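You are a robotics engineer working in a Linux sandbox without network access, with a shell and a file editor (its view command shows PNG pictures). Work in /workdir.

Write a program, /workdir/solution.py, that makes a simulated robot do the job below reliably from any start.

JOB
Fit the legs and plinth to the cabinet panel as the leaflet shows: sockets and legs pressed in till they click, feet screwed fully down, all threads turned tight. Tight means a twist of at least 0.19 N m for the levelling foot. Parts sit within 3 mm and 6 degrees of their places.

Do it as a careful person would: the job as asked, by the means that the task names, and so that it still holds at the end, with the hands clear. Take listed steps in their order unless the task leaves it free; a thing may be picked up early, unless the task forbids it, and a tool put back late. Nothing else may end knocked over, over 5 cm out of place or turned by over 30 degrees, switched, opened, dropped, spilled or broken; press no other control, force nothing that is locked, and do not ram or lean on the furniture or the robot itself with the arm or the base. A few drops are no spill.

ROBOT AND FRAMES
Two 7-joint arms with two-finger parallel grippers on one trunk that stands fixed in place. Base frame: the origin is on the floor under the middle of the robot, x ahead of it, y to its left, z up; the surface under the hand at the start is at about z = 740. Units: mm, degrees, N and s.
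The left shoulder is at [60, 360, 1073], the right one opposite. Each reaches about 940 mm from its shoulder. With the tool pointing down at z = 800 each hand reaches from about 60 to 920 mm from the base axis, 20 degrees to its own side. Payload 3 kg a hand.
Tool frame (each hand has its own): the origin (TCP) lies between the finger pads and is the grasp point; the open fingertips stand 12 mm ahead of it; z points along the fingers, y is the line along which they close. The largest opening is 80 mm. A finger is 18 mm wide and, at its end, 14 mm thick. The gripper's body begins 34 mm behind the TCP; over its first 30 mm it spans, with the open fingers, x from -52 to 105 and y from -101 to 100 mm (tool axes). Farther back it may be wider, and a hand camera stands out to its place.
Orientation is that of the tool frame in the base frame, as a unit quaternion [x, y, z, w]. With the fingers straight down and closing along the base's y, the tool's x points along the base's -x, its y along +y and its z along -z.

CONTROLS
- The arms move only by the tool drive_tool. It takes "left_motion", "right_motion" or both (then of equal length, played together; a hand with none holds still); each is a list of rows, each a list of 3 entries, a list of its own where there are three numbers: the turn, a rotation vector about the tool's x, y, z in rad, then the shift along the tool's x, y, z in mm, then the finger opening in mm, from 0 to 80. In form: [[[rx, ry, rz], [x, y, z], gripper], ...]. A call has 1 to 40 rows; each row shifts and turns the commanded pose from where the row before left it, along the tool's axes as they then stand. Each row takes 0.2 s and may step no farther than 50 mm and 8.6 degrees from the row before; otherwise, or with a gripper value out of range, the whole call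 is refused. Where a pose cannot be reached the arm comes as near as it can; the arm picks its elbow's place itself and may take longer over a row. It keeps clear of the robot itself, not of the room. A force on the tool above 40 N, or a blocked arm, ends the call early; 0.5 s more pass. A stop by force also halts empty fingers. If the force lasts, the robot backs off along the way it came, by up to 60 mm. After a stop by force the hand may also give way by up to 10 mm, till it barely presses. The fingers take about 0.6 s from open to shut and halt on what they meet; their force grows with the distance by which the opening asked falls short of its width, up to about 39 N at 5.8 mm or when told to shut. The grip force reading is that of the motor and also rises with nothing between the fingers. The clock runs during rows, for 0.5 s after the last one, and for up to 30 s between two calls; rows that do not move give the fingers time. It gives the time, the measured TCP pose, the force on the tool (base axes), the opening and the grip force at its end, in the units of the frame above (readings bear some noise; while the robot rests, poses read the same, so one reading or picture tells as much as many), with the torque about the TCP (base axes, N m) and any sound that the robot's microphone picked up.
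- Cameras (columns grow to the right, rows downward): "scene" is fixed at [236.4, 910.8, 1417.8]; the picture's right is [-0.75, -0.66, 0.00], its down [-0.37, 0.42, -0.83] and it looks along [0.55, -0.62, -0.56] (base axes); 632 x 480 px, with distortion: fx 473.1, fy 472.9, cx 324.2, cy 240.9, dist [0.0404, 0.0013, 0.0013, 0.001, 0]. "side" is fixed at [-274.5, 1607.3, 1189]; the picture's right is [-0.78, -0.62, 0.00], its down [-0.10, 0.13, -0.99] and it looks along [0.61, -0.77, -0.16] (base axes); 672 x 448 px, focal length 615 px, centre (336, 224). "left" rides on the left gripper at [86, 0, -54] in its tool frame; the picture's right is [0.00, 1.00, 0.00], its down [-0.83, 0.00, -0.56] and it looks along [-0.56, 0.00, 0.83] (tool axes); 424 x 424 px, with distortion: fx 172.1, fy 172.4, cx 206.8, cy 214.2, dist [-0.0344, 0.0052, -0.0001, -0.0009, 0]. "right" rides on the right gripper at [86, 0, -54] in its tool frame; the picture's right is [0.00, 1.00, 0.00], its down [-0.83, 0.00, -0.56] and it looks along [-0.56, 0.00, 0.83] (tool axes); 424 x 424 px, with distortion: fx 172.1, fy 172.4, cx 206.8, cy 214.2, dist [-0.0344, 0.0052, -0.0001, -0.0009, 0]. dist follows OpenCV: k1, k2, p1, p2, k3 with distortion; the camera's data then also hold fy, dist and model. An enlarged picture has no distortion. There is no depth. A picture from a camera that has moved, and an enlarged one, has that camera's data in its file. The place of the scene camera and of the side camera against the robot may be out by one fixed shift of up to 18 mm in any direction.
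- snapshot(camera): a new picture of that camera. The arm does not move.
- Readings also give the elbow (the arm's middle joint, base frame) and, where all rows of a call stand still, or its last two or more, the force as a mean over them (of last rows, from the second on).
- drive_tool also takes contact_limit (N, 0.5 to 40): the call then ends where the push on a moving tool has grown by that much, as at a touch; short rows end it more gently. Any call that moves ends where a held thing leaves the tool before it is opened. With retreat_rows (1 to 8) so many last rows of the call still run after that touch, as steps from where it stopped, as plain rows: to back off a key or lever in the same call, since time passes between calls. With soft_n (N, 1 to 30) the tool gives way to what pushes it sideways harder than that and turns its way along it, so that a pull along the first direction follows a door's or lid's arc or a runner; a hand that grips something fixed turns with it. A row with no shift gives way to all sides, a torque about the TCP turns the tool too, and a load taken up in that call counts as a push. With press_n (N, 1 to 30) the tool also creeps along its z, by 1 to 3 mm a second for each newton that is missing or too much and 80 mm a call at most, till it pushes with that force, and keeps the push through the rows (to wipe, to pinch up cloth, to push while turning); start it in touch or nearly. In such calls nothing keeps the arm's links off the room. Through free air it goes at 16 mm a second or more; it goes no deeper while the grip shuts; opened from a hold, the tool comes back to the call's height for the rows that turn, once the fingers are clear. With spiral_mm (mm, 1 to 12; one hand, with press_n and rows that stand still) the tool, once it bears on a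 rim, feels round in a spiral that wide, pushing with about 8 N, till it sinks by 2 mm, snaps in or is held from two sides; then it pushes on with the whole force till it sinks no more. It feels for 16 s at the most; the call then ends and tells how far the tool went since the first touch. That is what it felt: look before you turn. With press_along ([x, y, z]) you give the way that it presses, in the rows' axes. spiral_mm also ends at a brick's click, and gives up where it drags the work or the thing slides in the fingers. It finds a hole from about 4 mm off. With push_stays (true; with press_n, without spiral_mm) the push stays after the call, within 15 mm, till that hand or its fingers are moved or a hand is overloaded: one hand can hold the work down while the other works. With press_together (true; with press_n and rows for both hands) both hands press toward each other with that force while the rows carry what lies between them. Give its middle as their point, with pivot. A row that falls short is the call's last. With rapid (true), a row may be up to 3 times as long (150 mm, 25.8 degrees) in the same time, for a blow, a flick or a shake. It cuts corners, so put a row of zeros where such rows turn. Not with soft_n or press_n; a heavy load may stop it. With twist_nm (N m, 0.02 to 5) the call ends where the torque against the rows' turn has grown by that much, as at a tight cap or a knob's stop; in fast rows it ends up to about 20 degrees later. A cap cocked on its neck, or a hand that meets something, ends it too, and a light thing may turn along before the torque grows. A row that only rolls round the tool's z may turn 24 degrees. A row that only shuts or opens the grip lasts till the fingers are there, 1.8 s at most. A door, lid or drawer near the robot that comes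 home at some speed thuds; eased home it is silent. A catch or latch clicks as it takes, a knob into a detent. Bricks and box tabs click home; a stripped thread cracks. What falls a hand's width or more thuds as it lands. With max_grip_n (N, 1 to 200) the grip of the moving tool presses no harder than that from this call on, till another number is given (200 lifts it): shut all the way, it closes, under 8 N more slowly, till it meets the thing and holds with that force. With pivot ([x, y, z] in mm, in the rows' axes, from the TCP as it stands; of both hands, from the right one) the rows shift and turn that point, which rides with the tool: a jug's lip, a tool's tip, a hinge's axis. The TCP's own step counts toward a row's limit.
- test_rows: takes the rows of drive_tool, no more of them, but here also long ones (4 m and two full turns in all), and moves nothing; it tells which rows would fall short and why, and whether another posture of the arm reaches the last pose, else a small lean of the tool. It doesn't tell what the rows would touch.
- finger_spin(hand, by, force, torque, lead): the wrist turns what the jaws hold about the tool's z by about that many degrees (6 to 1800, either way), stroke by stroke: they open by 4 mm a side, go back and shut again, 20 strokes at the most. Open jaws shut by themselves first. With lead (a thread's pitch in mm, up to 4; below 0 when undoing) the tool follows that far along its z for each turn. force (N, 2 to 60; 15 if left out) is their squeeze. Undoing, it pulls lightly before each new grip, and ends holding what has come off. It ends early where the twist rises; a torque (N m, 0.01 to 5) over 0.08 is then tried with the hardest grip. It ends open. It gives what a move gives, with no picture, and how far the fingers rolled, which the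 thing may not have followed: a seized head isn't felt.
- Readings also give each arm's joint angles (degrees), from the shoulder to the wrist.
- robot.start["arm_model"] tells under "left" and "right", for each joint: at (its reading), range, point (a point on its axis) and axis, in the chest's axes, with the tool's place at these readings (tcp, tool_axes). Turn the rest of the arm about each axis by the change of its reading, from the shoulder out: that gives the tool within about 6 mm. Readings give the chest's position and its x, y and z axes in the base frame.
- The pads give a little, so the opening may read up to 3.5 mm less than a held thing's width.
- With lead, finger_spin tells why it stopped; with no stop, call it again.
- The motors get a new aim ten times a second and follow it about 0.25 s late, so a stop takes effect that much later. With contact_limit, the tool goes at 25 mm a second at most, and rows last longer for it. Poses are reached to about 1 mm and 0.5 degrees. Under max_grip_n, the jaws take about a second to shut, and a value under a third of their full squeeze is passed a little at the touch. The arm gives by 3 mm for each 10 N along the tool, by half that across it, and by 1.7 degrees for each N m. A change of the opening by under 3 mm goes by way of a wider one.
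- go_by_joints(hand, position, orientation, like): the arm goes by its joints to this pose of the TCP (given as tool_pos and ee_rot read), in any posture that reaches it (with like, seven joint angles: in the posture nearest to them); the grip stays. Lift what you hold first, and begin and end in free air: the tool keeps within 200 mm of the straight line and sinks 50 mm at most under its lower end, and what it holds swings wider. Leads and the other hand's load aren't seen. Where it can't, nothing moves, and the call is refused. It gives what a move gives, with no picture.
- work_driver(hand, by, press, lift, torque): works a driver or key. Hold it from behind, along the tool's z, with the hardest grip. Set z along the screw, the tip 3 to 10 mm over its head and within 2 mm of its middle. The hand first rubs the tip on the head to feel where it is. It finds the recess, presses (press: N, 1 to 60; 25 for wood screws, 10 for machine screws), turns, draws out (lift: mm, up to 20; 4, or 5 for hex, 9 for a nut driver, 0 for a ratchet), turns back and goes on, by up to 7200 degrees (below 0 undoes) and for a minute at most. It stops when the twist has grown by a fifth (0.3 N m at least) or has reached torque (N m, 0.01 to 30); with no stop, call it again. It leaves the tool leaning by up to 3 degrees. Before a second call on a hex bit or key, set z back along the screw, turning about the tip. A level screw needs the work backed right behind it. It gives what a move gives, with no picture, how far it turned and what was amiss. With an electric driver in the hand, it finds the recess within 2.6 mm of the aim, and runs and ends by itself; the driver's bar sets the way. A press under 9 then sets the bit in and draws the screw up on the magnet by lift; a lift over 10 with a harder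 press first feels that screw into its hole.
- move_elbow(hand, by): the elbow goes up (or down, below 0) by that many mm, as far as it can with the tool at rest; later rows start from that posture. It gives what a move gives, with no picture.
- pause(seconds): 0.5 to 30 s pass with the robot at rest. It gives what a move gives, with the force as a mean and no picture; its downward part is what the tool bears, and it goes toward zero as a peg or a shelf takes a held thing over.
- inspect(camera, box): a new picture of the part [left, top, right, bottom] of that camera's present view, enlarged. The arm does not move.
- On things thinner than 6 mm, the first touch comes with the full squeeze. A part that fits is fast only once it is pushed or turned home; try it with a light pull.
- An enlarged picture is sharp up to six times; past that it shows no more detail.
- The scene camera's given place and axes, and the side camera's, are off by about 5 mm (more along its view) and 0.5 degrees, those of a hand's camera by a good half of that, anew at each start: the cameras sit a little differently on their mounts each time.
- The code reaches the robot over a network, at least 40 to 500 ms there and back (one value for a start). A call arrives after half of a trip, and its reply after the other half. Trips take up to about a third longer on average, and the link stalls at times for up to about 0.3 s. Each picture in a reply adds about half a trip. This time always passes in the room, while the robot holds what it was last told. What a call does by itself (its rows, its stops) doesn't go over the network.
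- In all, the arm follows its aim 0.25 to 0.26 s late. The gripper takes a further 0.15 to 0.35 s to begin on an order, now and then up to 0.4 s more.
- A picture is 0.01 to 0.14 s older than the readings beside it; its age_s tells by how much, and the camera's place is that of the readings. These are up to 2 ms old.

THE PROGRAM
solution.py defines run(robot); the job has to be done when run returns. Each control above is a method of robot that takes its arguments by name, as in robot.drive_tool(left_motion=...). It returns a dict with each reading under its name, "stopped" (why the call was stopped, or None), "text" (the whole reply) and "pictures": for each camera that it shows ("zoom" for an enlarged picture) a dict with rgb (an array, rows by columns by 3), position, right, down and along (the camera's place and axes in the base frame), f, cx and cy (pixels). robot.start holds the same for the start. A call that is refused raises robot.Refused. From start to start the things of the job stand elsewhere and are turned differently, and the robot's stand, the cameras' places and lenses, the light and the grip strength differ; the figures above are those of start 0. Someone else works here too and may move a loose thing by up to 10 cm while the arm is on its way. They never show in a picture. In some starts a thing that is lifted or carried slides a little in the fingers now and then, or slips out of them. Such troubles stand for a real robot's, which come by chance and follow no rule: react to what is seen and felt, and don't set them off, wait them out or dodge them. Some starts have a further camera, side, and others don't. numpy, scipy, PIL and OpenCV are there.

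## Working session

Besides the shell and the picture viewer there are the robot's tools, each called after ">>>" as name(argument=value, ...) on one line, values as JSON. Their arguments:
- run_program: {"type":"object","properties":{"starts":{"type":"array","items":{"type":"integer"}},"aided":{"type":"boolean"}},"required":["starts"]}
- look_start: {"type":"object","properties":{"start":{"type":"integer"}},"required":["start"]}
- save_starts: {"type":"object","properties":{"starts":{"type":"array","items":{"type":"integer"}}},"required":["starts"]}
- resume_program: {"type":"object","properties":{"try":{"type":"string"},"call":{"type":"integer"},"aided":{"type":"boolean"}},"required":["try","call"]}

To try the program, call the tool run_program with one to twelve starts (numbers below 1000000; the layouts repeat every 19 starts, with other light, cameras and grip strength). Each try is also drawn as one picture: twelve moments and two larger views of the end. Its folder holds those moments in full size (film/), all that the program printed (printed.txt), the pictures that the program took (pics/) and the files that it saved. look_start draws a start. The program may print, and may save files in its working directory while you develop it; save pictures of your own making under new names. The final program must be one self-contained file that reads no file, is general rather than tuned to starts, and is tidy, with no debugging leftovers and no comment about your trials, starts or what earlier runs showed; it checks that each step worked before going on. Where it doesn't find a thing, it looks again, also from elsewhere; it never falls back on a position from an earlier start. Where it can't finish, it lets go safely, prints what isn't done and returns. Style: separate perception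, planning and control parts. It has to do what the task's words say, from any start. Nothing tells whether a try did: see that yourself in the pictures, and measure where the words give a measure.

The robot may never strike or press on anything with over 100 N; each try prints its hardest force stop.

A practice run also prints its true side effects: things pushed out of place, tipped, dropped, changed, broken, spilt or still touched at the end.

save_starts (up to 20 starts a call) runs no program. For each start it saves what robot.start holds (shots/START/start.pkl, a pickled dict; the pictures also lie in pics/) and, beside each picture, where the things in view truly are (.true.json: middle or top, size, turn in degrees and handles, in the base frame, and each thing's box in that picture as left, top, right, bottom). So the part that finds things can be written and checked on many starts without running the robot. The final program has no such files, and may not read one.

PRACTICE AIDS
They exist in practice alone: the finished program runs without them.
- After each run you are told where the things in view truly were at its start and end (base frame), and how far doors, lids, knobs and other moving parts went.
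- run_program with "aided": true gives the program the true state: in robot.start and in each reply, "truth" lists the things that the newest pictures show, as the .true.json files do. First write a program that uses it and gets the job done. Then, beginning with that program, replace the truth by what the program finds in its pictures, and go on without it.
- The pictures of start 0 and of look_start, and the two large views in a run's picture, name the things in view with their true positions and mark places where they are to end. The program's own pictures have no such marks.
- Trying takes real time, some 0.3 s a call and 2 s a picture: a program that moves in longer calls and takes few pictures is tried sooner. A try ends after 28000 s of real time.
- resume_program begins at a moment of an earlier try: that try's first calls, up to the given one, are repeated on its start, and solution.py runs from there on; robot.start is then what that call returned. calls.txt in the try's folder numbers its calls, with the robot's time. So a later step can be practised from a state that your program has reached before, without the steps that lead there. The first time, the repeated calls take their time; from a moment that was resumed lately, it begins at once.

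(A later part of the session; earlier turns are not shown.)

```bash
cd /workdir && sed -n 278,350p dev/src/e_job.py; cat dev/src/a_base.py
```

```text
            if seen.angle_to(thing.pose) > 18:
                raise Missing(f"the {thing.shape.name} has been turned")
            if thing.shape is PLINTH:
                seen = seen * Pose(((seen.inverse() * thing.pose).p[0], 0, 0))
            grasp = grasp.moved(seen)
            tool = self.close_on(arm, grasp)
        except Missing:
            self.bench.loose.remove(thing)
            raise
        self.bench.loose.remove(thing)
        arm.grasp, arm.load = grasp, Grasp(grasp.thing, tool).load
        self.rise(arm, 20)
        if grasp.final and self.watch_load(arm) > 8:
            arm.feel(grasp.tool, 3)
            self.bench.loose.append(grasp.thing)
            self.release(arm, grasp.opening, 30)
            self.pick(arm, grasp)

    def set_down(self, arm, pose):
        """Lower the load till it touches at this pose and let go; if it is not upright, see how it comes to lie."""
        load, tool = arm.load, pose * arm.load.pose.inverse()
        self.travel(arm, tool.raised(28))
        arm.close_in(tool, (25, 22))
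        if arm.feel(tool.raised(-7), 3) < 1:
            raise Failure(f"there is nothing under the {load.shape.name}")
        rest = arm.pose * load.pose
        rest = Thing(load.shape, rest.raised(pose.p[2] - rest.p[2]))
        if pose.tilt < 1:
            self.bench.add(rest.shape, rest.pose)
        self.release(arm, arm.grasp.opening, arm.grasp.overhang + 40)
        if pose.tilt >= 1 and not self.examine(rest.shape, rest.middle):
            raise Missing(f"the {rest.shape.name} is not where it was put")

    def put_back(self, arm):
        """Set a load down, on a free spot if it can stand there, else where it came from."""
        if not arm.load:
            return
        if arm.load.shape is PLINTH:
            spot = self.bench.plinth_spot()
        else:
            spot = arm.grasp.final and plan_spot(arm.reach, arm.grasp, self.reaches, self.bench, ())
        self.set_down(arm, spot or arm.grasp.thing.pose)

    def empty_hands(self):
        for arm in self.arms:
            self.put_back(arm)

    def plinth(self):
        return next(thing for thing in self.bench.loose if thing.shape is PLINTH)

    def pick_plinth(self):
        grasp = self.final_grasp(self.right, self.plinth())
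        if grasp is None:
            raise Failure("there is no room to grasp the plinth")
        self.pick(self.right, grasp)

    def move_plinth_aside(self):
        """Stand the plinth beyond everything else, unless it is there already; gives whether it was moved."""
        if apart(self.plinth().pose.p, self.bench.racks[-1].pose.p) > 80 or not self.bench.plinth_spot():
            return False
        self.pick_plinth()
        self.put_back(self.right)
        return True

    def relay(self, thing, reserved=()):
        """Move a part, and right it, toward where the left hand can take it; gives whether there was a way."""
        plan = plan_relay(self.reaches, thing, self.bench, reserved)
        if plan:
            reach, grasp, pose = plan
            arm = self.arms[self.reaches.index(reach)]
            self.pick(arm, grasp)
            self.set_down(arm, pose)
        return bool(plan)
"""Fit sockets, legs, clips, levelling feet and the plinth to the cabinet panel.

Lengths are in mm, angles in degrees, forces in N; places are in the robot's base frame.
"""
import functools
import itertools
from dataclasses import dataclass

import cv2
import numpy as np
from scipy import optimize, special
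from scipy.spatial.transform import Rotation

UP = np.array([0.0, 0.0, 1.0])


class Failure(Exception):
    """A step that could not be done."""


# ======================================================================================
# Geometry
# ======================================================================================

def wrap(angle, period=360.0):
    return (angle + period / 2) % period - period / 2


def heading(yaw):
    return np.array([np.cos(np.radians(yaw)), np.sin(np.radians(yaw)), 0.0])


def bearing(vector):
    return float(np.degrees(np.arctan2(vector[1], vector[0])))


def turn(vector):
    """Rotation matrix of a rotation vector given in degrees."""
    return Rotation.from_rotvec(np.asarray(vector, float), degrees=True).as_matrix()


def swing(start, end):
    """The least rotation vector, in degrees, that takes one direction into the other."""
    axis = np.cross(start, end)
    size = np.linalg.norm(axis)
    return axis / max(size, 1e-9) * np.degrees(np.arctan2(size, np.dot(start, end)))


def apart(a, b):
    """Horizontal distance of two points."""
    return float(np.hypot(a[0] - b[0], a[1] - b[1]))


class Pose:
    """A rigid frame: origin p, axes in the columns of R."""

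    def __init__(self, p=(0, 0, 0), R=None):
        self.p = np.array(p, float)
        self.R = np.eye(3) if R is None else np.array(R, float)

    @staticmethod
    def level(p, yaw=0.0):
        return Pose(p, turn(UP * yaw))

    def __mul__(self, other):
        return Pose(self(other.p), self.R @ other.R)

    def __call__(self, points):
        return np.asarray(points, float) @ self.R.T + self.p

    def inverse(self):
        return Pose(-self.R.T @ self.p, self.R.T)

    def shifted(self, shift):
        return Pose(self.p + shift, self.R)

    def raised(self, height):
        return self.shifted(UP * height)

    def turned(self, vector):
        return Pose(self.p, turn(vector) @ self.R)

    def angle_to(self, other):
        return float(np.degrees(Rotation.from_matrix(self.R.T @ other.R).magnitude()))

    @property
    def yaw(self):
        return bearing(self.R[:, 0])

    @property
    def tilt(self):
        return float(np.degrees(np.arccos(np.clip(self.R[2, 2], -1, 1))))


class Box:
    def __init__(self, low, high):
        self.low, self.high = np.array(low, float), np.array(high, float)

    def shifted(self, shift):
        return Box(self.low + shift, self.high + shift)

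    def distance(self, points):
        gap = np.maximum(self.low - points, points - self.high)
        return np.linalg.norm(np.maximum(gap, 0), axis=-1) + np.minimum(gap.max(-1), 0)

    def hides(self, points, eye):
        way = eye - points
        way = np.where(abs(way) < 1e-9, 1e-9, way)
        a, b = (self.low + 0.1 - points) / way, (self.high - 0.1 - points) / way
        return np.maximum(np.minimum(a, b).max(1), 0) < np.minimum(np.maximum(a, b).min(1), 1)

    def edges(self, eye):
        corners = list(itertools.product(*zip(self.low, self.high)))
        return [np.array([a, b]) for a, b in itertools.combinations(corners, 2)
                if np.count_nonzero(np.subtract(a, b)) == 1]

    def surface(self, step):
        axes = [np.linspace(a, b, int(np.ceil((b - a) / step)) + 1) for a, b in zip(self.low, self.high)]
        points = np.stack(np.meshgrid(*axes), -1).reshape(-1, 3)
        return points[self.distance(points) > -1e-6]


class Cylinder:
    def __init__(self, radius, bottom, top, xy=(0, 0)):
        self.radius, self.bottom, self.top = radius, bottom, top
        self.centre = np.array([*xy, 0], float)

    def shifted(self, shift):
        return Cylinder(self.radius, self.bottom + shift[2], self.top + shift[2], (self.centre + shift)[:2])

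    def distance(self, points):
        q = points - self.centre
        gap = np.stack([np.hypot(q[..., 0], q[..., 1]) - self.radius,
                        np.maximum(self.bottom - q[..., 2], q[..., 2] - self.top)], -1)
        return np.linalg.norm(np.maximum(gap, 0), axis=-1) + np.minimum(gap.max(-1), 0)

    def hides(self, points, eye):
        q, way = points - self.centre, eye - points
        a = (way[:, :2] ** 2).sum(1) + 1e-9
        b = (q[:, :2] * way[:, :2]).sum(1)
        root = b * b - a * ((q[:, :2] ** 2).sum(1) - (self.radius - 0.2) ** 2)
        half = np.sqrt(np.maximum(root, 0))
        rise = np.where(abs(way[:, 2]) < 1e-9, 1e-9, way[:, 2])
        low, high = (self.bottom + 0.1 - q[:, 2]) / rise, (self.top - 0.1 - q[:, 2]) / rise
        enter = np.maximum(np.maximum((-b - half) / a, np.minimum(low, high)), 0)
        leave = np.minimum(np.minimum((-b + half) / a, np.maximum(low, high)), 1)
        return (root > 0) & (enter < leave)

    def edges(self, eye):
        lines = [circle(self.radius, z) + self.centre for z in (self.bottom, self.top)]
        way = eye - self.centre
        if np.hypot(way[0], way[1]) > self.radius * 1.3:
            spread = np.degrees(np.arccos(self.radius / np.hypot(way[0], way[1])))
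            for side in (-1, 1):
                flank = self.centre + self.radius * heading(bearing(way) + side * spread)
                lines.append(np.array([flank + UP * self.bottom, flank + UP * self.top]))
        return lines

    def surface(self, step):
        heights = np.linspace(self.bottom, self.top, int(np.ceil((self.top - self.bottom) / step)) + 1)
        count = int(np.ceil(2 * np.pi * self.radius / step)) + 3
        return np.vstack([circle(self.radius, z, count) for z in heights]) + self.centre


def circle(radius, z, count=48):
    angles = np.linspace(0, 2 * np.pi, count + 1)
    return np.stack([radius * np.cos(angles), radius * np.sin(angles), np.full(count + 1, float(z))], 1)


def rectangle(x, y, z):
    return np.array([[-x, -y, z], [x, -y, z], [x, y, z], [-x, y, z], [-x, -y, z]], float)


def block(x, y, bottom, top):
    return Box((-x, -y, bottom), (x, y, top))


class Shape:
    """A part as solids and further edge lines, with the origin in the middle of its top.

    Pegs are out of sight while the part is in a rack, in the hand or in its place; whole includes them.
    """

    def __init__(self, name, solids, lines=(), period=0.0, pegs=()):
        self.name, self.solids, self.lines, self.period = name, solids, list(lines), period
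        self.whole = Shape(name, solids + pegs, lines, period) if pegs else self
        self.points = np.vstack([solid.surface(15) for solid in solids] + self.lines)
        self.corners = np.array(list(itertools.product(*zip(self.points.min(0), self.points.max(0)))))
        self.radius = float(np.hypot(self.points[:, 0], self.points[:, 1]).max())

    def distance(self, points):
        return np.min([solid.distance(points) for solid in self.solids], 0)

    def hides(self, points, eye):
        hidden = np.zeros(len(points), bool)
        for solid in self.solids:
            hidden |= solid.hides(points, eye)
        return hidden

    def surface(self, step):
        return np.vstack([solid.surface(step) for solid in self.solids])

    def outline(self, eye, step):
        """Points and directions along the edges that can be seen from eye."""
        points, tangents = [], []
        for line in self.lines + [edge for solid in self.solids for edge in solid.edges(eye)]:
            pieces = np.diff(line, axis=0)
            lengths = np.linalg.norm(pieces, axis=1)
            ends = np.cumsum(lengths)
            count = max(1, int(ends[-1] / step))
            along = (np.arange(count) + 0.5) * ends[-1] / count
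            piece = np.searchsorted(ends, along)
            direction = pieces[piece] / lengths[piece, None]
            points.append(line[piece + 1] - direction * (ends[piece] - along)[:, None])
            tangents.append(direction)
        points, tangents = np.vstack(points), np.vstack(tangents)
        seen = ~self.hides(points, eye)
        return points[seen], tangents[seen]


# ======================================================================================
# The kit
# ======================================================================================

TABLE = 740.0
PANEL_THICKNESS = 18.0
PEG_SPACING = 16.0
STATIONS = np.array([[-105.0, -80, 0], [105, -80, 0], [-105, 62, 0], [105, 62, 0]])
HOLES = np.array([station + [side * PEG_SPACING, 0, 0] for station in STATIONS for side in (-1, 1)])

PANEL = Shape("panel", [block(150, 120, -PANEL_THICKNESS, 0)], period=360)
HOLE = Shape("hole", [], [circle(5.05, 0)])
HOLE_PAIR = Shape("hole pair", [], [circle(5.25, 0) + [side * PEG_SPACING, 0, 0] for side in (-1, 1)], period=180)
SOCKET = Shape("socket", [block(17, 17, -25, 0), block(26.5, 26.5, -29.5, -25.2)], [rectangle(12.8, 12.8, 0)],
               period=90, pegs=[Cylinder(4.8, -41, -29.5, (side * PEG_SPACING, 0)) for side in (-1, 1)])
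LEG_PEG = Shape("peg", [block(11, 11, -123, -103)])
LEG = Shape("leg", [Cylinder(10.8, -30, -3), Cylinder(16, -103, -30.5)], [circle(8.3, 0)], pegs=LEG_PEG.solids)
CLIP = Shape("clip", [Cylinder(20.3, -18, 0), Box((20, -1.8, -18), (34.6, 1.8, 0)),
                      Box((34.6, -9.5, -18), (36.5, 9.5, 0))], [circle(17.2, 0)], period=360)
CLIP_RING = Shape("ring", CLIP.solids[:1], CLIP.lines)
FOOT = Shape("foot", [Cylinder(26.3, -10.5, 0), Cylinder(15.5, -44, -10.5)])
BRACKETS = [Box((x - 12.2, 6, -114), (x + 12.2, 12, -89)) for x in (-105, 105)]
PLINTH = Shape("plinth", [block(150, 6, -140, 0)] + BRACKETS, period=360)
PLINTH_OFFSET = 105.0
CLIP_REACH = 36.5
KIT = {SOCKET: 4, LEG: 4, CLIP: 2, FOOT: 4, PLINTH: 1}


@dataclass(frozen=True)
class Spec:
    """How a part is handled.

    Heights (lying: as it is laid out; seated: over the panel) are those of its top. The grasp that fits it is
    depth below the top, where it is width wide; pinches are other (depth, width) by which it can be moved.
    rests: (tilt at which it lies on the table, least and greatest tilt from which it comes to lie so).
    """
    length: float
    lying: float
    seated: float
    depth: float
    width: float
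    opening: float
    hover: float
    pinches: tuple = ()
    rests: tuple = ((0, 0, 1),)


SPECS = {
    SOCKET: Spec(length=41, lying=48, seated=30.2, depth=4, width=33, opening=56, hover=70,
                 pinches=((7, 33), (27.3, 53)), rests=((0, 0, 4), (25, 4, 40), (112, 88, 125), (180, 170, 180))),
    LEG: Spec(length=123, lying=128, seated=133, depth=14, width=21, opening=44, hover=75,
              pinches=((14, 21), (45, 32), (56, 32), (66, 32), (78, 32), (90, 32)), rests=((0, 0, 1), (90, 85, 95))),
    CLIP: Spec(length=18, lying=18, seated=48, depth=0, width=40.5, opening=60, hover=50,
               pinches=((9, 40.5),), rests=((0, 0, 30), (90, 88, 92))),
    FOOT: Spec(length=44, lying=44, seated=149.5, depth=6, width=53, opening=74, hover=50,
               pinches=((6, 53), (30, 31)), rests=((0, 0, 10), (72, 55, 100), (180, 170, 180))),
    PLINTH: Spec(length=140, lying=146, seated=140, depth=16, width=11.5, opening=50, hover=30),
}
```

```bash
cd /workdir && cat dev/src/b_perc.py
```

```text
# ======================================================================================
# Perception
# ======================================================================================

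def fingers(width):
    """What the fingers and the palm hide from the hand's camera, in the tool frame."""
    half = width / 2
    solids = [Box((-60, -110, -90), (36, 110, -32))]
    for side in (-1, 1):
        for reach, thick, back, front in ((11, 17, -14, 14), (15, 34, -36, -8)):
            inner, outer = sorted((side * (half - 1.5), side * (half + thick)))
            solids.append(Box((-reach, inner, back), (reach, outer, front)))
    return Shape("fingers", solids)


class View:
    """One picture of a hand's camera; mount corrects the camera's given place."""

    def __init__(self, picture, tool, width, mount=None):
        self.rgb = np.asarray(picture["rgb"], np.float32)
        u, _, v = np.linalg.svd(np.array([picture["right"], picture["down"], picture["along"]], float).T)
        self.given = Pose(picture["position"], u @ v)
        self.camera = self.given * (mount or Pose())
        self.focal = np.array([picture["f"], picture.get("fy", picture["f"])], float)
        self.centre = np.array([picture["cx"], picture["cy"]], float)
        self.dist = np.array(picture.get("dist", np.zeros(5)), float)
        self.tool, self.screens = tool, [(fingers(width), tool)]
        self.light = self.rgb.mean(2)
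        self.linear = cv2.GaussianBlur((self.rgb / 255) ** 2.2, (0, 0), 0.8)
        self.warmth = np.log((self.rgb[..., 0] + 10) / (self.rgb[..., 2] + 10))
        self._fields = {}

    def project(self, points, camera=None):
        q = (camera or self.camera).inverse()(points)
        depth = np.maximum(q[..., 2], 1e-3)
        x, y = np.clip(q[..., 0] / depth, -2.5, 2.5), np.clip(q[..., 1] / depth, -2.5, 2.5)
        k1, k2, p1, p2, k3 = self.dist
        r = x * x + y * y
        gain = 1 + r * (k1 + r * (k2 + r * k3))
        return np.stack([x * gain + 2 * p1 * x * y + p2 * (r + 2 * x * x),
                         y * gain + p1 * (r + 2 * y * y) + 2 * p2 * x * y], -1) * self.focal + self.centre

    def pixel_size(self, point):
        return max(self.camera.inverse()(point)[2], 20.0) / self.focal[0]

    def sees(self, points, margin=3):
        flat = points.reshape(-1, 3)
        pixels = self.project(flat)
        seen = ((pixels > margin) & (pixels < np.array(self.light.shape[::-1]) - 1 - margin)).all(1)
        for shape, pose in self.screens:
            local = pose.inverse()
            seen[seen] = ~shape.hides(local(flat[seen]), local(self.camera.p))
        return seen.reshape(points.shape[:-1])

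    def grain(self, blur):
        """Edge strength and direction of every pixel, as a vector of twice the edge's angle."""
        blur = round(max(blur, 0.7), 1)
        if blur not in self._fields:
            xx = yy = xy = 0.0
            for channel in (np.log(self.light + 20), self.warmth * 0.7):
                gy, gx = np.gradient(cv2.GaussianBlur(channel, (0, 0), blur) * blur)
                xx, yy, xy = xx + gx * gx, yy + gy * gy, xy + gx * gy
            size = np.sqrt(xx + yy) + 1e-6
            self._fields[blur] = np.dstack([xx - yy, 2 * xy]) / (size * (size + 0.04))[..., None]
        return self._fields[blur]


def sample(image, pixels):
    pixels = pixels.astype(np.float32)
    return cv2.remap(image, pixels[..., 0], pixels[..., 1], cv2.INTER_LINEAR)


def project_outline(shape, pose, view, step):
    """The part's visible edge points (its own frame), their pixels and the normals there."""
    points, tangents = shape.outline(pose.inverse()(view.camera.p), step)
    seen = view.sees(pose(points))
    points, tangents = points[seen], tangents[seen]
    pixels = view.project(pose(points))
    along = view.project(pose(points + tangents)) - pixels
    length = np.linalg.norm(along, axis=1)
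    keep = length > 0.15 / view.pixel_size(pose.p)
    return points[keep], pixels[keep], along[keep, ::-1] * [-1, 1] / length[keep, None]


def search(shape, pose, views, shifts, yaws, step):
    """The pose, among those shifted and turned so, whose outline lies best on the pictures' edges."""
    best, best_score = pose, -np.inf
    for yaw in yaws:
        turned = pose.turned(UP * yaw)
        total, count = np.zeros(len(shifts)), 1
        for view in views:
            points, _, normals = project_outline(shape, turned, view, max(2.0, 2 * step))
            if len(points):
                pixels = view.project(turned(points)[None] + shifts[:, None])
                grain = sample(view.grain(0.55 * step / view.pixel_size(pose.p)), pixels)
                total += (grain[..., 0] @ (normals[:, 0] ** 2 - normals[:, 1] ** 2)
                          + grain[..., 1] @ (2 * normals[:, 0] * normals[:, 1]))
                count += len(points)
        if total.max() / count > best_score:
            best, best_score = turned.shifted(shifts[total.argmax()]), total.max() / count
    return best, best_score


def nearest_edges(view, pixels, normals, reach):
    """Offset (pixels, along the normal) and weight of the clearest edge near each pixel."""
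    steps = np.arange(-np.ceil(reach) - 2, np.ceil(reach) + 2.01, 0.5)
    line = pixels[:, None] + steps[None, :, None] * normals[:, None]
    profile = sum(sample(view.linear, line + side * normals[:, None, ::-1] * [-1, 1]) for side in (-1, 0, 1)) / 3
    slope = np.linalg.norm(profile[:, 2:] - profile[:, :-2], axis=2)
    slope /= np.linalg.norm(profile, axis=2).mean(1, keepdims=True) + 0.025
    left, middle, right, steps = slope[:, :-2], slope[:, 1:-1], slope[:, 2:], steps[2:-2]
    peak = (middle >= left) & (middle > right) & (abs(steps) <= reach)
    choice = (peak * np.sqrt(middle) * np.exp(-(steps / reach) ** 2)).argmax(1)
    rows = np.arange(len(pixels))
    a, b, c = left[rows, choice], middle[rows, choice], right[rows, choice]
    offset = steps[choice] + 0.25 * (a - c) / np.minimum(a - 2 * b + c, -1e-9) * peak[rows, choice]
    return offset, peak[rows, choice] * b * b / (b * b + 0.05 ** 2)


def refine(shape, pose, views, freedom, reaches=(1.5, 1.0, 0.6, 0.6)):
    """Pull the outline onto the edges. freedom: expected errors of x, y, z and of the turns about them."""
    freedom = np.array(freedom, float)
    start, change, quality = pose, np.zeros(6), 0.0
    for reach in reaches:
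        rows, offsets, weights, scales = [], [], [], []
        for view in views:
            size = view.pixel_size(pose.p)
            points, pixels, normals = project_outline(shape, pose, view, max(1.0, 2 * size))
            if len(points) == 0:
                continue
            offset, weight = nearest_edges(view, pixels, normals, max(reach / size, 1.5))
            moves = [pose.shifted(axis * 0.1) for axis in np.eye(3)] + [pose.turned(axis * 0.1) for axis in np.eye(3)]
            rows.append(np.stack([((view.project(m(points)) - pixels) * normals).sum(1) * 10 for m in moves], 1))
            offsets.append(offset)
            weights.append(weight)
            scales.append(np.full(len(points), max(0.5 * reach / size, 0.8)))
        if not rows:
            return pose, 0.0
        rows, offsets, weights, scales = np.vstack(rows) * freedom, *map(np.concatenate, (offsets, weights, scales))
        step = np.zeros(6)
        for _ in range(5):
            agreement = weights / (1 + ((offsets - rows @ step) / scales) ** 2) ** 2
            weighted = rows * (agreement / scales ** 2 * 0.3)[:, None]
            step = np.linalg.solve(weighted.T @ rows + np.eye(6), weighted.T @ offsets - change)
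        change += step
        pose = start.shifted((change * freedom)[:3]).turned((change * freedom)[3:])
        quality = float(agreement.mean())
    return pose, quality


def steps(reach, step):
    return np.arange(-np.ceil(reach / step), np.ceil(reach / step) + 1) * step


def grid(reach, step):
    return np.stack(np.meshgrid(steps(reach, step), steps(reach, step), [0.0]), -1).reshape(-1, 3)


def sums(shifts, others):
    return (shifts[:, None] + others).reshape(-1, 3)


def locate(shape, guess, views, reach=6.0, spin=0.0):
    """Pose and quality (0 to 1) of a level part within reach mm and spin degrees of the guess."""
    pose, step, freedom = guess, max(1.0, reach / 12), (3, 3, 0, 0, 0, 5 if spin else 0)
    while step > 0.4:
        yaw_step = np.degrees(1.5 * step / shape.radius)
        pose, _ = search(shape, pose, views, grid(reach, step), steps(spin, yaw_step), max(step, 0.7))
        reach, spin, step = 1.5 * step, min(spin, 1.2 * yaw_step), step / 2
    return refine(shape, pose, views, freedom)


def locate_held(shape, guess, view):
    """Pose and quality of a part in the fingers, which may have slid between the pads or swung."""
    spin = 2 if shape.period else 0
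    down = -np.outer(np.arange(0, 24, 0.5), UP)
    held, held_score = search(shape, guess, [view], grid(2, 0.5), (0,), 0.7)
    slid, slid_score = search(shape, guess, [view], sums(grid(1, 0.5), down[4:]), (0,), 0.7)
    if slid_score > 1.1 * held_score:
        fit = refine(shape, slid, [view], (0.5, 0.5, 2, 1.5, 1.5, spin))
    else:
        fit = refine(shape, held, [view], (1.5, 1.5, 0.6, 1, 1, spin))
    if fit[1] < 0.5 and shape is not PLINTH:
        swung, _ = max((search(shape, guess.turned(tilt), [view], sums(grid(1, 1), down[::3]), (0,), 1.5)
                        for tilt in grid(14, 2)), key=lambda found: found[1])
        along_pads = np.outer(steps(12, 1), view.tool.R[:, 0])
        aside, _ = search(shape, guess, [view], sums(sums(grid(1, 1), along_pads), down[::2]), (0,), 1.0)
        wide = max((refine(shape, pose, [view], (0.7, 0.7, 2, 2, 2, spin), (2.5, 1.5, 1, 0.6))
                    for pose in (swung, aside)), key=lambda found: found[1])
        fit = wide if wide[1] > fit[1] + 0.1 else fit
    return (spun_by_peg(fit[0], view), fit[1]) if shape is LEG else fit


def spun_by_peg(leg, view):
    """The leg's pose, turned about its axis if its square peg clearly shows that."""
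    view.screens.append((LEG, leg))
    spins = np.arange(-45, 45)
    scores = [search(LEG_PEG, leg * Pose.level((0, 0, 0), spin), [view], grid(1, 0.5), (0,), 0.7)[1] for spin in spins]
    spin = spins[np.argmax(scores)]
    return leg * Pose.level((0, 0, 0), spin) if abs(spin) > 2 and max(scores) > np.median(scores) + 0.4 else leg


def locate_board(guess, view):
    """Pose and quality of the plinth, which may have slid or swung in its own plane."""
    shifts = grid(16, 1)[:, [0, 2, 1]] @ guess.R.T
    swings = [guess.turned(guess.R[:, 1] * angle) for angle in steps(8, 1)]
    pose, _ = max((search(PLINTH, swung, [view], shifts, (0,), 1.2) for swung in swings), key=lambda fit: fit[1])
    return refine(PLINTH, pose, [view], (3, 0, 3, 0, 3, 0), (4, 2.5, 1.5, 1, 1))


def is_seated(pose, seat):
    return np.linalg.norm(pose.p - seat.p) < 3 and pose.angle_to(seat) < 1.5


class Plan:
    """A level grid over the table, onto which pictures are laid."""

    def __init__(self, low, high, step):
        self.step = step
        self.xy = np.stack(np.meshgrid(np.arange(low[0], high[0], step), np.arange(low[1], high[1], step),
                                       indexing="ij"), -1)

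    def lay(self, view, image, z):
        points = np.dstack([self.xy, np.full(self.xy.shape[:2], z)])
        return sample(image, view.project(points)), view.sees(points)

    def ring(self, image, inner, outer):
        radius = np.hypot(*np.meshgrid(steps(outer, self.step), steps(outer, self.step)))
        kernel = ((radius >= inner) & (radius <= outer)).astype(np.float32)
        return cv2.filter2D(image.astype(np.float32), -1, kernel / kernel.sum())

    def peaks(self, score, floor, spacing, most):
        score, found = score.copy(), []
        while len(found) < most and score.max() > floor:
            xy = self.xy.reshape(-1, 2)[score.argmax()]
            found.append(xy)
            score[np.linalg.norm(self.xy - xy, axis=2) < spacing] = floor
        return found


def find_panel(views, low, high, top):
    """The panel by its pattern of holes; the yellow tape tells its front from its back."""
    plan = Plan(low, high, 1.5)
    total, count = 0.0, 0.5
    for view in views:
        light, seen = plan.lay(view, np.log(view.light + 10), top)
        around = cv2.morphologyEx(light, cv2.MORPH_OPEN, np.ones((3, 3)))
        rim = np.min([np.roll(around, np.round(heading(a)[:2] * 6.5).astype(int), (0, 1))
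                      for a in range(0, 360, 45)], 0)
        total, count = total + np.clip(rim - plan.ring(light, 0, 3), 0, 1) * seen, count + seen
    spots = np.array(plan.peaks(total / count, 0.15, 12, 30)).reshape(-1, 2)
    best, best_score = None, 4.0
    for (a, b), (i, j) in itertools.product(itertools.permutations(spots, 2), ((0, 3), (4, 7), (0, 4), (3, 7))):
        if abs(apart(a, b) - apart(HOLES[i], HOLES[j])) < 7:
            pose = Pose.level((*(a + b) / 2, top), bearing(b - a) - bearing(HOLES[j] - HOLES[i]))
            pose = pose * Pose(-(HOLES[i] + HOLES[j]) / 2)
            gaps = np.linalg.norm(pose(HOLES)[:, None, :2] - spots, axis=2).min(1)
            score = np.exp(-(gaps / 6) ** 2).sum()
            if score > best_score:
                best, best_score = pose, score
    if best is None:
        return None
    flipped = best * Pose.level((0, STATIONS[0, 1] + STATIONS[2, 1], 0), 180)
    return max((best, flipped), key=lambda pose: tape_contrast(pose, views))


def tape_contrast(panel, views):
    strips = np.array([[(u, v, 0) for u in np.linspace(-140, 140, 29)] for v in (112.0, 92.0)])
    contrasts = [0.0]
    for view in views:
        colour = sample(view.rgb, view.project(panel(strips)))
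        yellow = np.log(colour + 10) @ [-1, 2, -1]
        contrasts += list((yellow[0] - yellow[1])[view.sees(panel(strips)).all(0)])
    return float(np.median(contrasts))


def sight_holes(panel, views, reach):
    """(view, hole, pixel) for every hole that shows clearly."""
    sightings = []
    for view, station in itertools.product(views, STATIONS):
        if not view.sees(panel(station + rectangle(PEG_SPACING + 7, 7, 0))).all():
            continue
        pair, _ = locate(HOLE_PAIR, panel * Pose(station), [view], reach)
        for offset in np.array([[-PEG_SPACING, 0, 0], [PEG_SPACING, 0, 0]]):
            hole, quality = refine(HOLE, pair * Pose(offset), [view], (3, 3, 0, 0, 0, 0))
            if quality > 0.4:
                sightings.append((view, station + offset, view.project(hole.p)))
    return sightings


def calibrate(panel, sightings, panel_doubt):
    """How the camera really sits on the hand, the panel's pose, and the error left (mm)."""
    def unpack(x):
        return Pose(x[:3], turn(x[3:6])), panel.shifted(x[6:9]).turned(UP * x[9])

    def misses(x):
        mount, pose = unpack(x)
        return np.array([(view.project(pose(hole), view.given * mount) - pixel) * view.pixel_size(pose(hole))
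                         for view, hole, pixel in sightings])

    spread = np.r_[4, 4, 4, 0.5, 0.5, 0.5, panel_doubt, panel_doubt, 0.1, panel_doubt / 2]
    x = optimize.least_squares(lambda x: np.r_[misses(x).ravel() / 0.2, x / spread], np.zeros(10), loss="soft_l1").x
    return (*unpack(x), float(np.median(np.linalg.norm(misses(x), axis=1))))


SIGNATURES = {
    SOCKET: (-25, (0, 24), [(39, 46)]),
    LEG: (0, (0, 8), [(15, 22)]),
    CLIP: (0, (16.5, 21), [(0, 12), (25, 30)]),
    FOOT: (0, (0, 22), [(30, 36)]),
}


def grey_spots(shape, top, views, low, high):
    """Places where the pictures agree on a grey patch of the part's size against the warm wood."""
    level, patch, surrounds = SIGNATURES[shape]
    plan = Plan(np.subtract(low, 50), np.add(high, 50), 2.0)
    total, count = 0.0, 0.5
    for view in views:
        warmth, seen = plan.lay(view, view.warmth, top + level)
        contrast = np.min([plan.ring(warmth, *ring) for ring in surrounds], 0) - plan.ring(warmth, *patch)
        seen = plan.ring(seen, *surrounds[-1]) > 0.97
        total, count = total + np.tanh(contrast / 0.25) * seen, count + seen
    inside = ((plan.xy >= low) & (plan.xy <= high)).all(2)
    return plan.peaks(total / count * inside, 0.1, 25, 12)


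def next_in_row(spots):
    """The places that carry on a row of spots; a part there may stand against a background that is not wood."""
    places = [2 * b - a for a, b in itertools.permutations(spots[:6], 2) if 60 < apart(a, b) < 100]
    return [place for place in places if all(apart(place, spot) > 8 for spot in spots)]


def find_parts(tops, views, low, high):
    """(shape, pose) of the parts between low and high, the clearest first; tops gives each shape's height."""
    candidates = []
    for shape, top in tops.items():
        spots = grey_spots(shape, top, views, low, high)
        for xy in spots + (next_in_row(spots) if shape in (SOCKET, LEG) else []):
            pose = Pose((*xy, top))
            near = sorted((view for view in views if view.sees(pose(circle(25, 0, 8))).all()),
                          key=lambda view: apart(view.camera.p, xy))[:3]
            if shape.period:
                pose, _ = search(shape, pose, near, grid(4, 2), np.arange(0, shape.period, 8.0), 2.0)
            scores = []
            for view in near:
                single, _ = search(shape, pose, [view], grid(7, 1), (0,), 1.0)
                scores.append(search(shape, single, [view], grid(1, 0.5), (-4, 0, 4) if shape.period else (0,), 1.0))
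            if scores:
                fit = Pose(np.mean([found.p for found, _ in scores], 0), pose.R)
                candidates.append((shape, fit, sum(score for _, score in scores) / (len(scores) + 0.3)))
    parts = []
    for shape, pose, quality in sorted(candidates, key=lambda candidate: -candidate[2]):
        if quality > 0.26 and all(apart(pose.p, other.p) > 35 for _, other in parts):
            parts.append((shape, pose))
    return parts


def find_plinth(views, low, high, top):
    """The upright plinth by its green face; its y axis points to the side that bears the brackets."""
    face = [(x, 6, z) for x in (-140, -60, 0, 60, 140) for z in (-8, -50, -132)]
    around = ([(x, 6, z) for x in (-162, 162) for z in (-10, -70, -130)]
              + [(x, y, z) for x in (-130, 0, 130) for y, z in ((-4, 0), (19, -146))])
    signs = np.r_[np.ones(len(face)), -np.ones(len(around))]
    plan = Plan(low, high, 8.0)
    places = np.dstack([plan.xy, np.full(plan.xy.shape[:2], top)]).reshape(-1, 1, 3)
    greens = [np.log((view.rgb[..., 1] + 10) / (view.rgb[..., 0] + 10)) for view in views]
    greens = [cv2.GaussianBlur(np.clip(green / 0.08 + 0.3, 0, 1), (0, 0), 2) for green in greens]
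    best, best_score = None, 0.4 * len(face)
    for yaw in range(-180, 180, 6):
        pose = Pose.level((0, 0, 0), yaw)
        score = np.zeros(len(places))
        for view, green in zip(views, greens):
            facing = (view.camera.p - places[:, 0]) @ pose.R[:, 1] > 30
            if facing.any():
                score[facing] += sample(green, view.project(places[facing] + pose(face + around))) @ signs
        if score.max() > best_score:
            best, best_score = pose.shifted(places[score.argmax(), 0]), score.max()
    if best is None:
        return None
    pose, _ = locate(PLINTH, best, views, 12, 8)
    spots = np.array([[(x, 9, z) for x in (-112, -98, 98, 112)] for z in (-98, -65)], float)
    shades = [sample(view.light, view.project(pose(spots))) for view in views
              if pose.inverse()(view.camera.p)[1] > 80]
    darker = [bracket / board for shade in shades for bracket, board in shade.T if bracket * board > 0]
    return pose.turned(UP * 180) if darker and np.median(darker) > 0.85 else pose


def silhouettes(view, placed):
    """The pixels that these (shape, pose) cover, with a small margin."""
    mask = np.zeros(view.light.shape, np.uint8)
    for shape, pose in placed:
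        for solid in shape.whole.solids:
            hull = cv2.convexHull(view.project(pose(solid.surface(12))).astype(np.int32))
            cv2.fillConvexPoly(mask, hull, 1)
            cv2.polylines(mask, [hull], True, 1, int(np.clip(5 / view.pixel_size(pose.p), 3, 20)))
    return mask > 0


def part_colour(view, shape):
    """For every pixel, from 0 to 1: is it as grey (and, but for a clip, as dark) as the part?"""
    greyness = np.percentile(view.warmth, 85) - 0.2 - cv2.GaussianBlur(view.warmth, (0, 0), 1)
    if shape is CLIP:
        glaring_wood = (view.rgb[..., 0] >= 250) & (view.rgb[..., 2] < 225)
        return special.expit(greyness / 0.03) * ~glaring_wood
    shade = np.log(view.light / np.percentile(view.light, 70) + 0.02)
    darkness = special.expit(-(shade + 0.2) / 0.05)
    return special.expit((greyness - 0.1 * np.maximum(shade + 0.5, -1)) / 0.03) * darkness


def is_there(shape, pose, views):
    """Whether the part shows at this pose; None if no view has that place in sight."""
    scores = [search(shape, pose, [view], grid(3, 1), (0,), 1.0)[1] for view in views
              if view.sees(pose(shape.points)).mean() > 0.7]
    return max(scores) > 0.35 if scores else None


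def strays(shape, views, low, high, panel):
    """Places where the pictures show a small patch of the part's colour that no known thing accounts for."""
    plan, table = Plan(np.subtract(low, 60), np.add(high, 60), 3.0), panel.p[2] - PANEL_THICKNESS
    alike = [(PANEL, panel)] if shape is CLIP else []
    colours = [(part_colour(view, shape), silhouettes(view, view.screens + alike)) for view in views]
    scores = []
    for z in (table + 14, table + 32):
        total, count = 0.0, 0.0
        for view, (colour, known) in zip(views, colours):
            free, seen = plan.lay(view, (~known).astype(np.float32), z)
            total = total + plan.lay(view, colour.astype(np.float32), z)[0] * free * seen
            count = count + free * seen
        patch, surround = (plan.ring(total, *ring) / (plan.ring(count, *ring) + 0.7) for ring in ((0, 20), (50, 65)))
        scores.append(patch - 2 * surround)
    inside = ((plan.xy >= low) & (plan.xy <= high)).all(2)
    places = [np.array([*xy, table + 20]) for xy in plan.peaks(np.max(scores, 0) * inside, 0.2, 60, 3)]
    if shape is CLIP:
        ring, score = search(CLIP_RING, panel.raised(SPECS[CLIP].length), views, grid(160, 2.5), (0,), 2.0)
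        places.insert(0 if score > 0.3 else len(places), ring.p)
    return places


class Tumbled:
    """Finds the pose of a part that lies anyhow: first within its coloured patch in each view, then by edges."""

    def __init__(self, shape, views, floor):
        self.shape, self.views, self.floor = shape.whole, views, floor
        self.rests = [rest[0] for rest in SPECS[shape].rests]
        self.random = np.random.default_rng(0)
        self.middle = -UP * SPECS[shape].length / 2
        skin = self.shape.surface(7)
        skin = skin[self.shape.distance(skin) > -0.1]
        self.skin = skin[self.random.permutation(len(skin))[:160]] - self.middle
        self.maps = []
        for view in views:
            known = silhouettes(view, view.screens)
            coloured = (part_colour(view, shape) > 0.5) & ~known
            gap = cv2.distanceTransform((~coloured).astype(np.uint8), cv2.DIST_L2, 3)
            gap = gap * view.pixel_size(view.camera.p - UP * 280)
            self.maps.append(np.sqrt(1 + np.minimum(gap, np.where(known, 2, 40))).astype(np.float32) - 1)

    def misfit(self, places, turns):
        points = places[:, None] + self.skin @ turns.transpose(0, 2, 1)
        outside = sum(cv2.remap(gaps, *np.moveaxis(view.project(points).astype(np.float32), 2, 0), cv2.INTER_LINEAR,
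                                borderMode=cv2.BORDER_CONSTANT, borderValue=1.5).mean(1)
                      for view, gaps in zip(self.views, self.maps))
        return outside / len(self.views) + 0.05 * np.maximum(self.floor(points) - points[..., 2] - 1, 0).max(1)

    def attitudes(self, tilt):
        if tilt is None:
            return Rotation.random(6000, self.random).as_matrix()
        yaws, spins = self.random.uniform(0, 360, (2, 1500))
        if self.shape.period == 90:
            spins -= spins % 90
        angles = np.stack([yaws, np.full_like(yaws, tilt), spins], 1)
        return Rotation.from_euler("ZXZ", angles, degrees=True).as_matrix()

    def coarse(self, near, tilt=None):
        """The poses, of this tilt or of any, that lie best within the coloured patches."""
        turns = self.attitudes(tilt)
        places = near + self.random.normal(0, 18, (len(turns), 3)) * [1, 1, 0]
        points = places[:, None] + self.skin @ turns.transpose(0, 2, 1)
        places[:, 2] += (self.floor(points) - points[..., 2]).max(1)
        best = np.argsort(self.misfit(places, turns))[:len(turns) // 100]
        places, turns, tries = places[best], turns[best], 24
        freedom = [0.7, 0.7, 0.7, 2, 2, 2] if tilt is None else [0.7, 0.7, 0.3, 0, 0, 2]
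        for spread in np.geomspace(8, 0.5, 16):
            change = self.random.normal(0, spread, (len(best), tries, 6)) * freedom * (np.arange(tries) > 0)[:, None]
            moved = (places[:, None] + change[..., :3]).reshape(-1, 3)
            turned = turn(change[..., 3:].reshape(-1, 3)) @ np.repeat(turns, tries, 0)
            chosen = self.misfit(moved, turned).reshape(-1, tries).argmin(1) + np.arange(len(best)) * tries
            places, turns = moved[chosen], turned[chosen]
        poses = []
        for index in np.argsort(self.misfit(places, turns)):
            pose = Pose(places[index], turns[index]) * Pose(-self.middle)
            if all(self.differ(pose, other) for other in poses):
                poses.append(pose)
        return poses[:8 if tilt is None else 3]

    def differ(self, a, b):
        spin = abs(wrap((a.inverse() * b).yaw, self.shape.period)) if self.shape.period else 0
        return spin > 15 or np.linalg.norm(a.p - b.p) > 6 or a.R[:, 2] @ b.R[:, 2] < np.cos(np.radians(10))

    def rated(self, pose):
        edges = search(self.shape, pose, self.views, np.zeros((1, 3)), (0,), 1.0)[1]
        return edges - 0.5 * self.misfit(pose(self.middle)[None], pose.R[None])[0]

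    def fitted(self, pose, reaches):
        return refine(self.shape, pose, self.views, (4, 4, 4, 6, 6, 6), reaches)[0]

    def lying_flat(self, near):
        """The best pose by edges alone, for a clip, whose colour is much like the panel's."""
        guess = Pose((*near[:2], self.floor(near) + SPECS[CLIP].length))
        ring, _ = search(CLIP_RING, guess, self.views, grid(30, 1.5), (0,), 1.5)
        return search(CLIP, ring, self.views, grid(1, 1), range(0, 360, 3), 1.0)[0]

    def find(self, near):
        """The part's pose and how well it fits (0 to 1); the ways in which it can rest are tried first."""
        found = []
        for tilts in (self.rests, [None], [None]):
            starts = [pose for tilt in tilts for pose in self.coarse(near, tilt)]
            starts += [self.lying_flat(near)] if self.shape is CLIP else []
            pose = max((self.fitted(pose, (4, 3, 2, 1.5, 1)) for pose in starts), key=self.rated)
            spins = {SOCKET.whole: (0, 90), LEG.whole: range(0, 90, 3)}.get(self.shape, (0,))
            pose = max((pose * Pose.level((0, 0, 0), spin) for spin in spins), key=self.rated)
            found.append(self.fitted(pose, (1, 0.6)))
            if self.rated(found[-1]) > 0.42:
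                break
        pose = max(found, key=self.rated)
        return pose, self.rated(pose)
```

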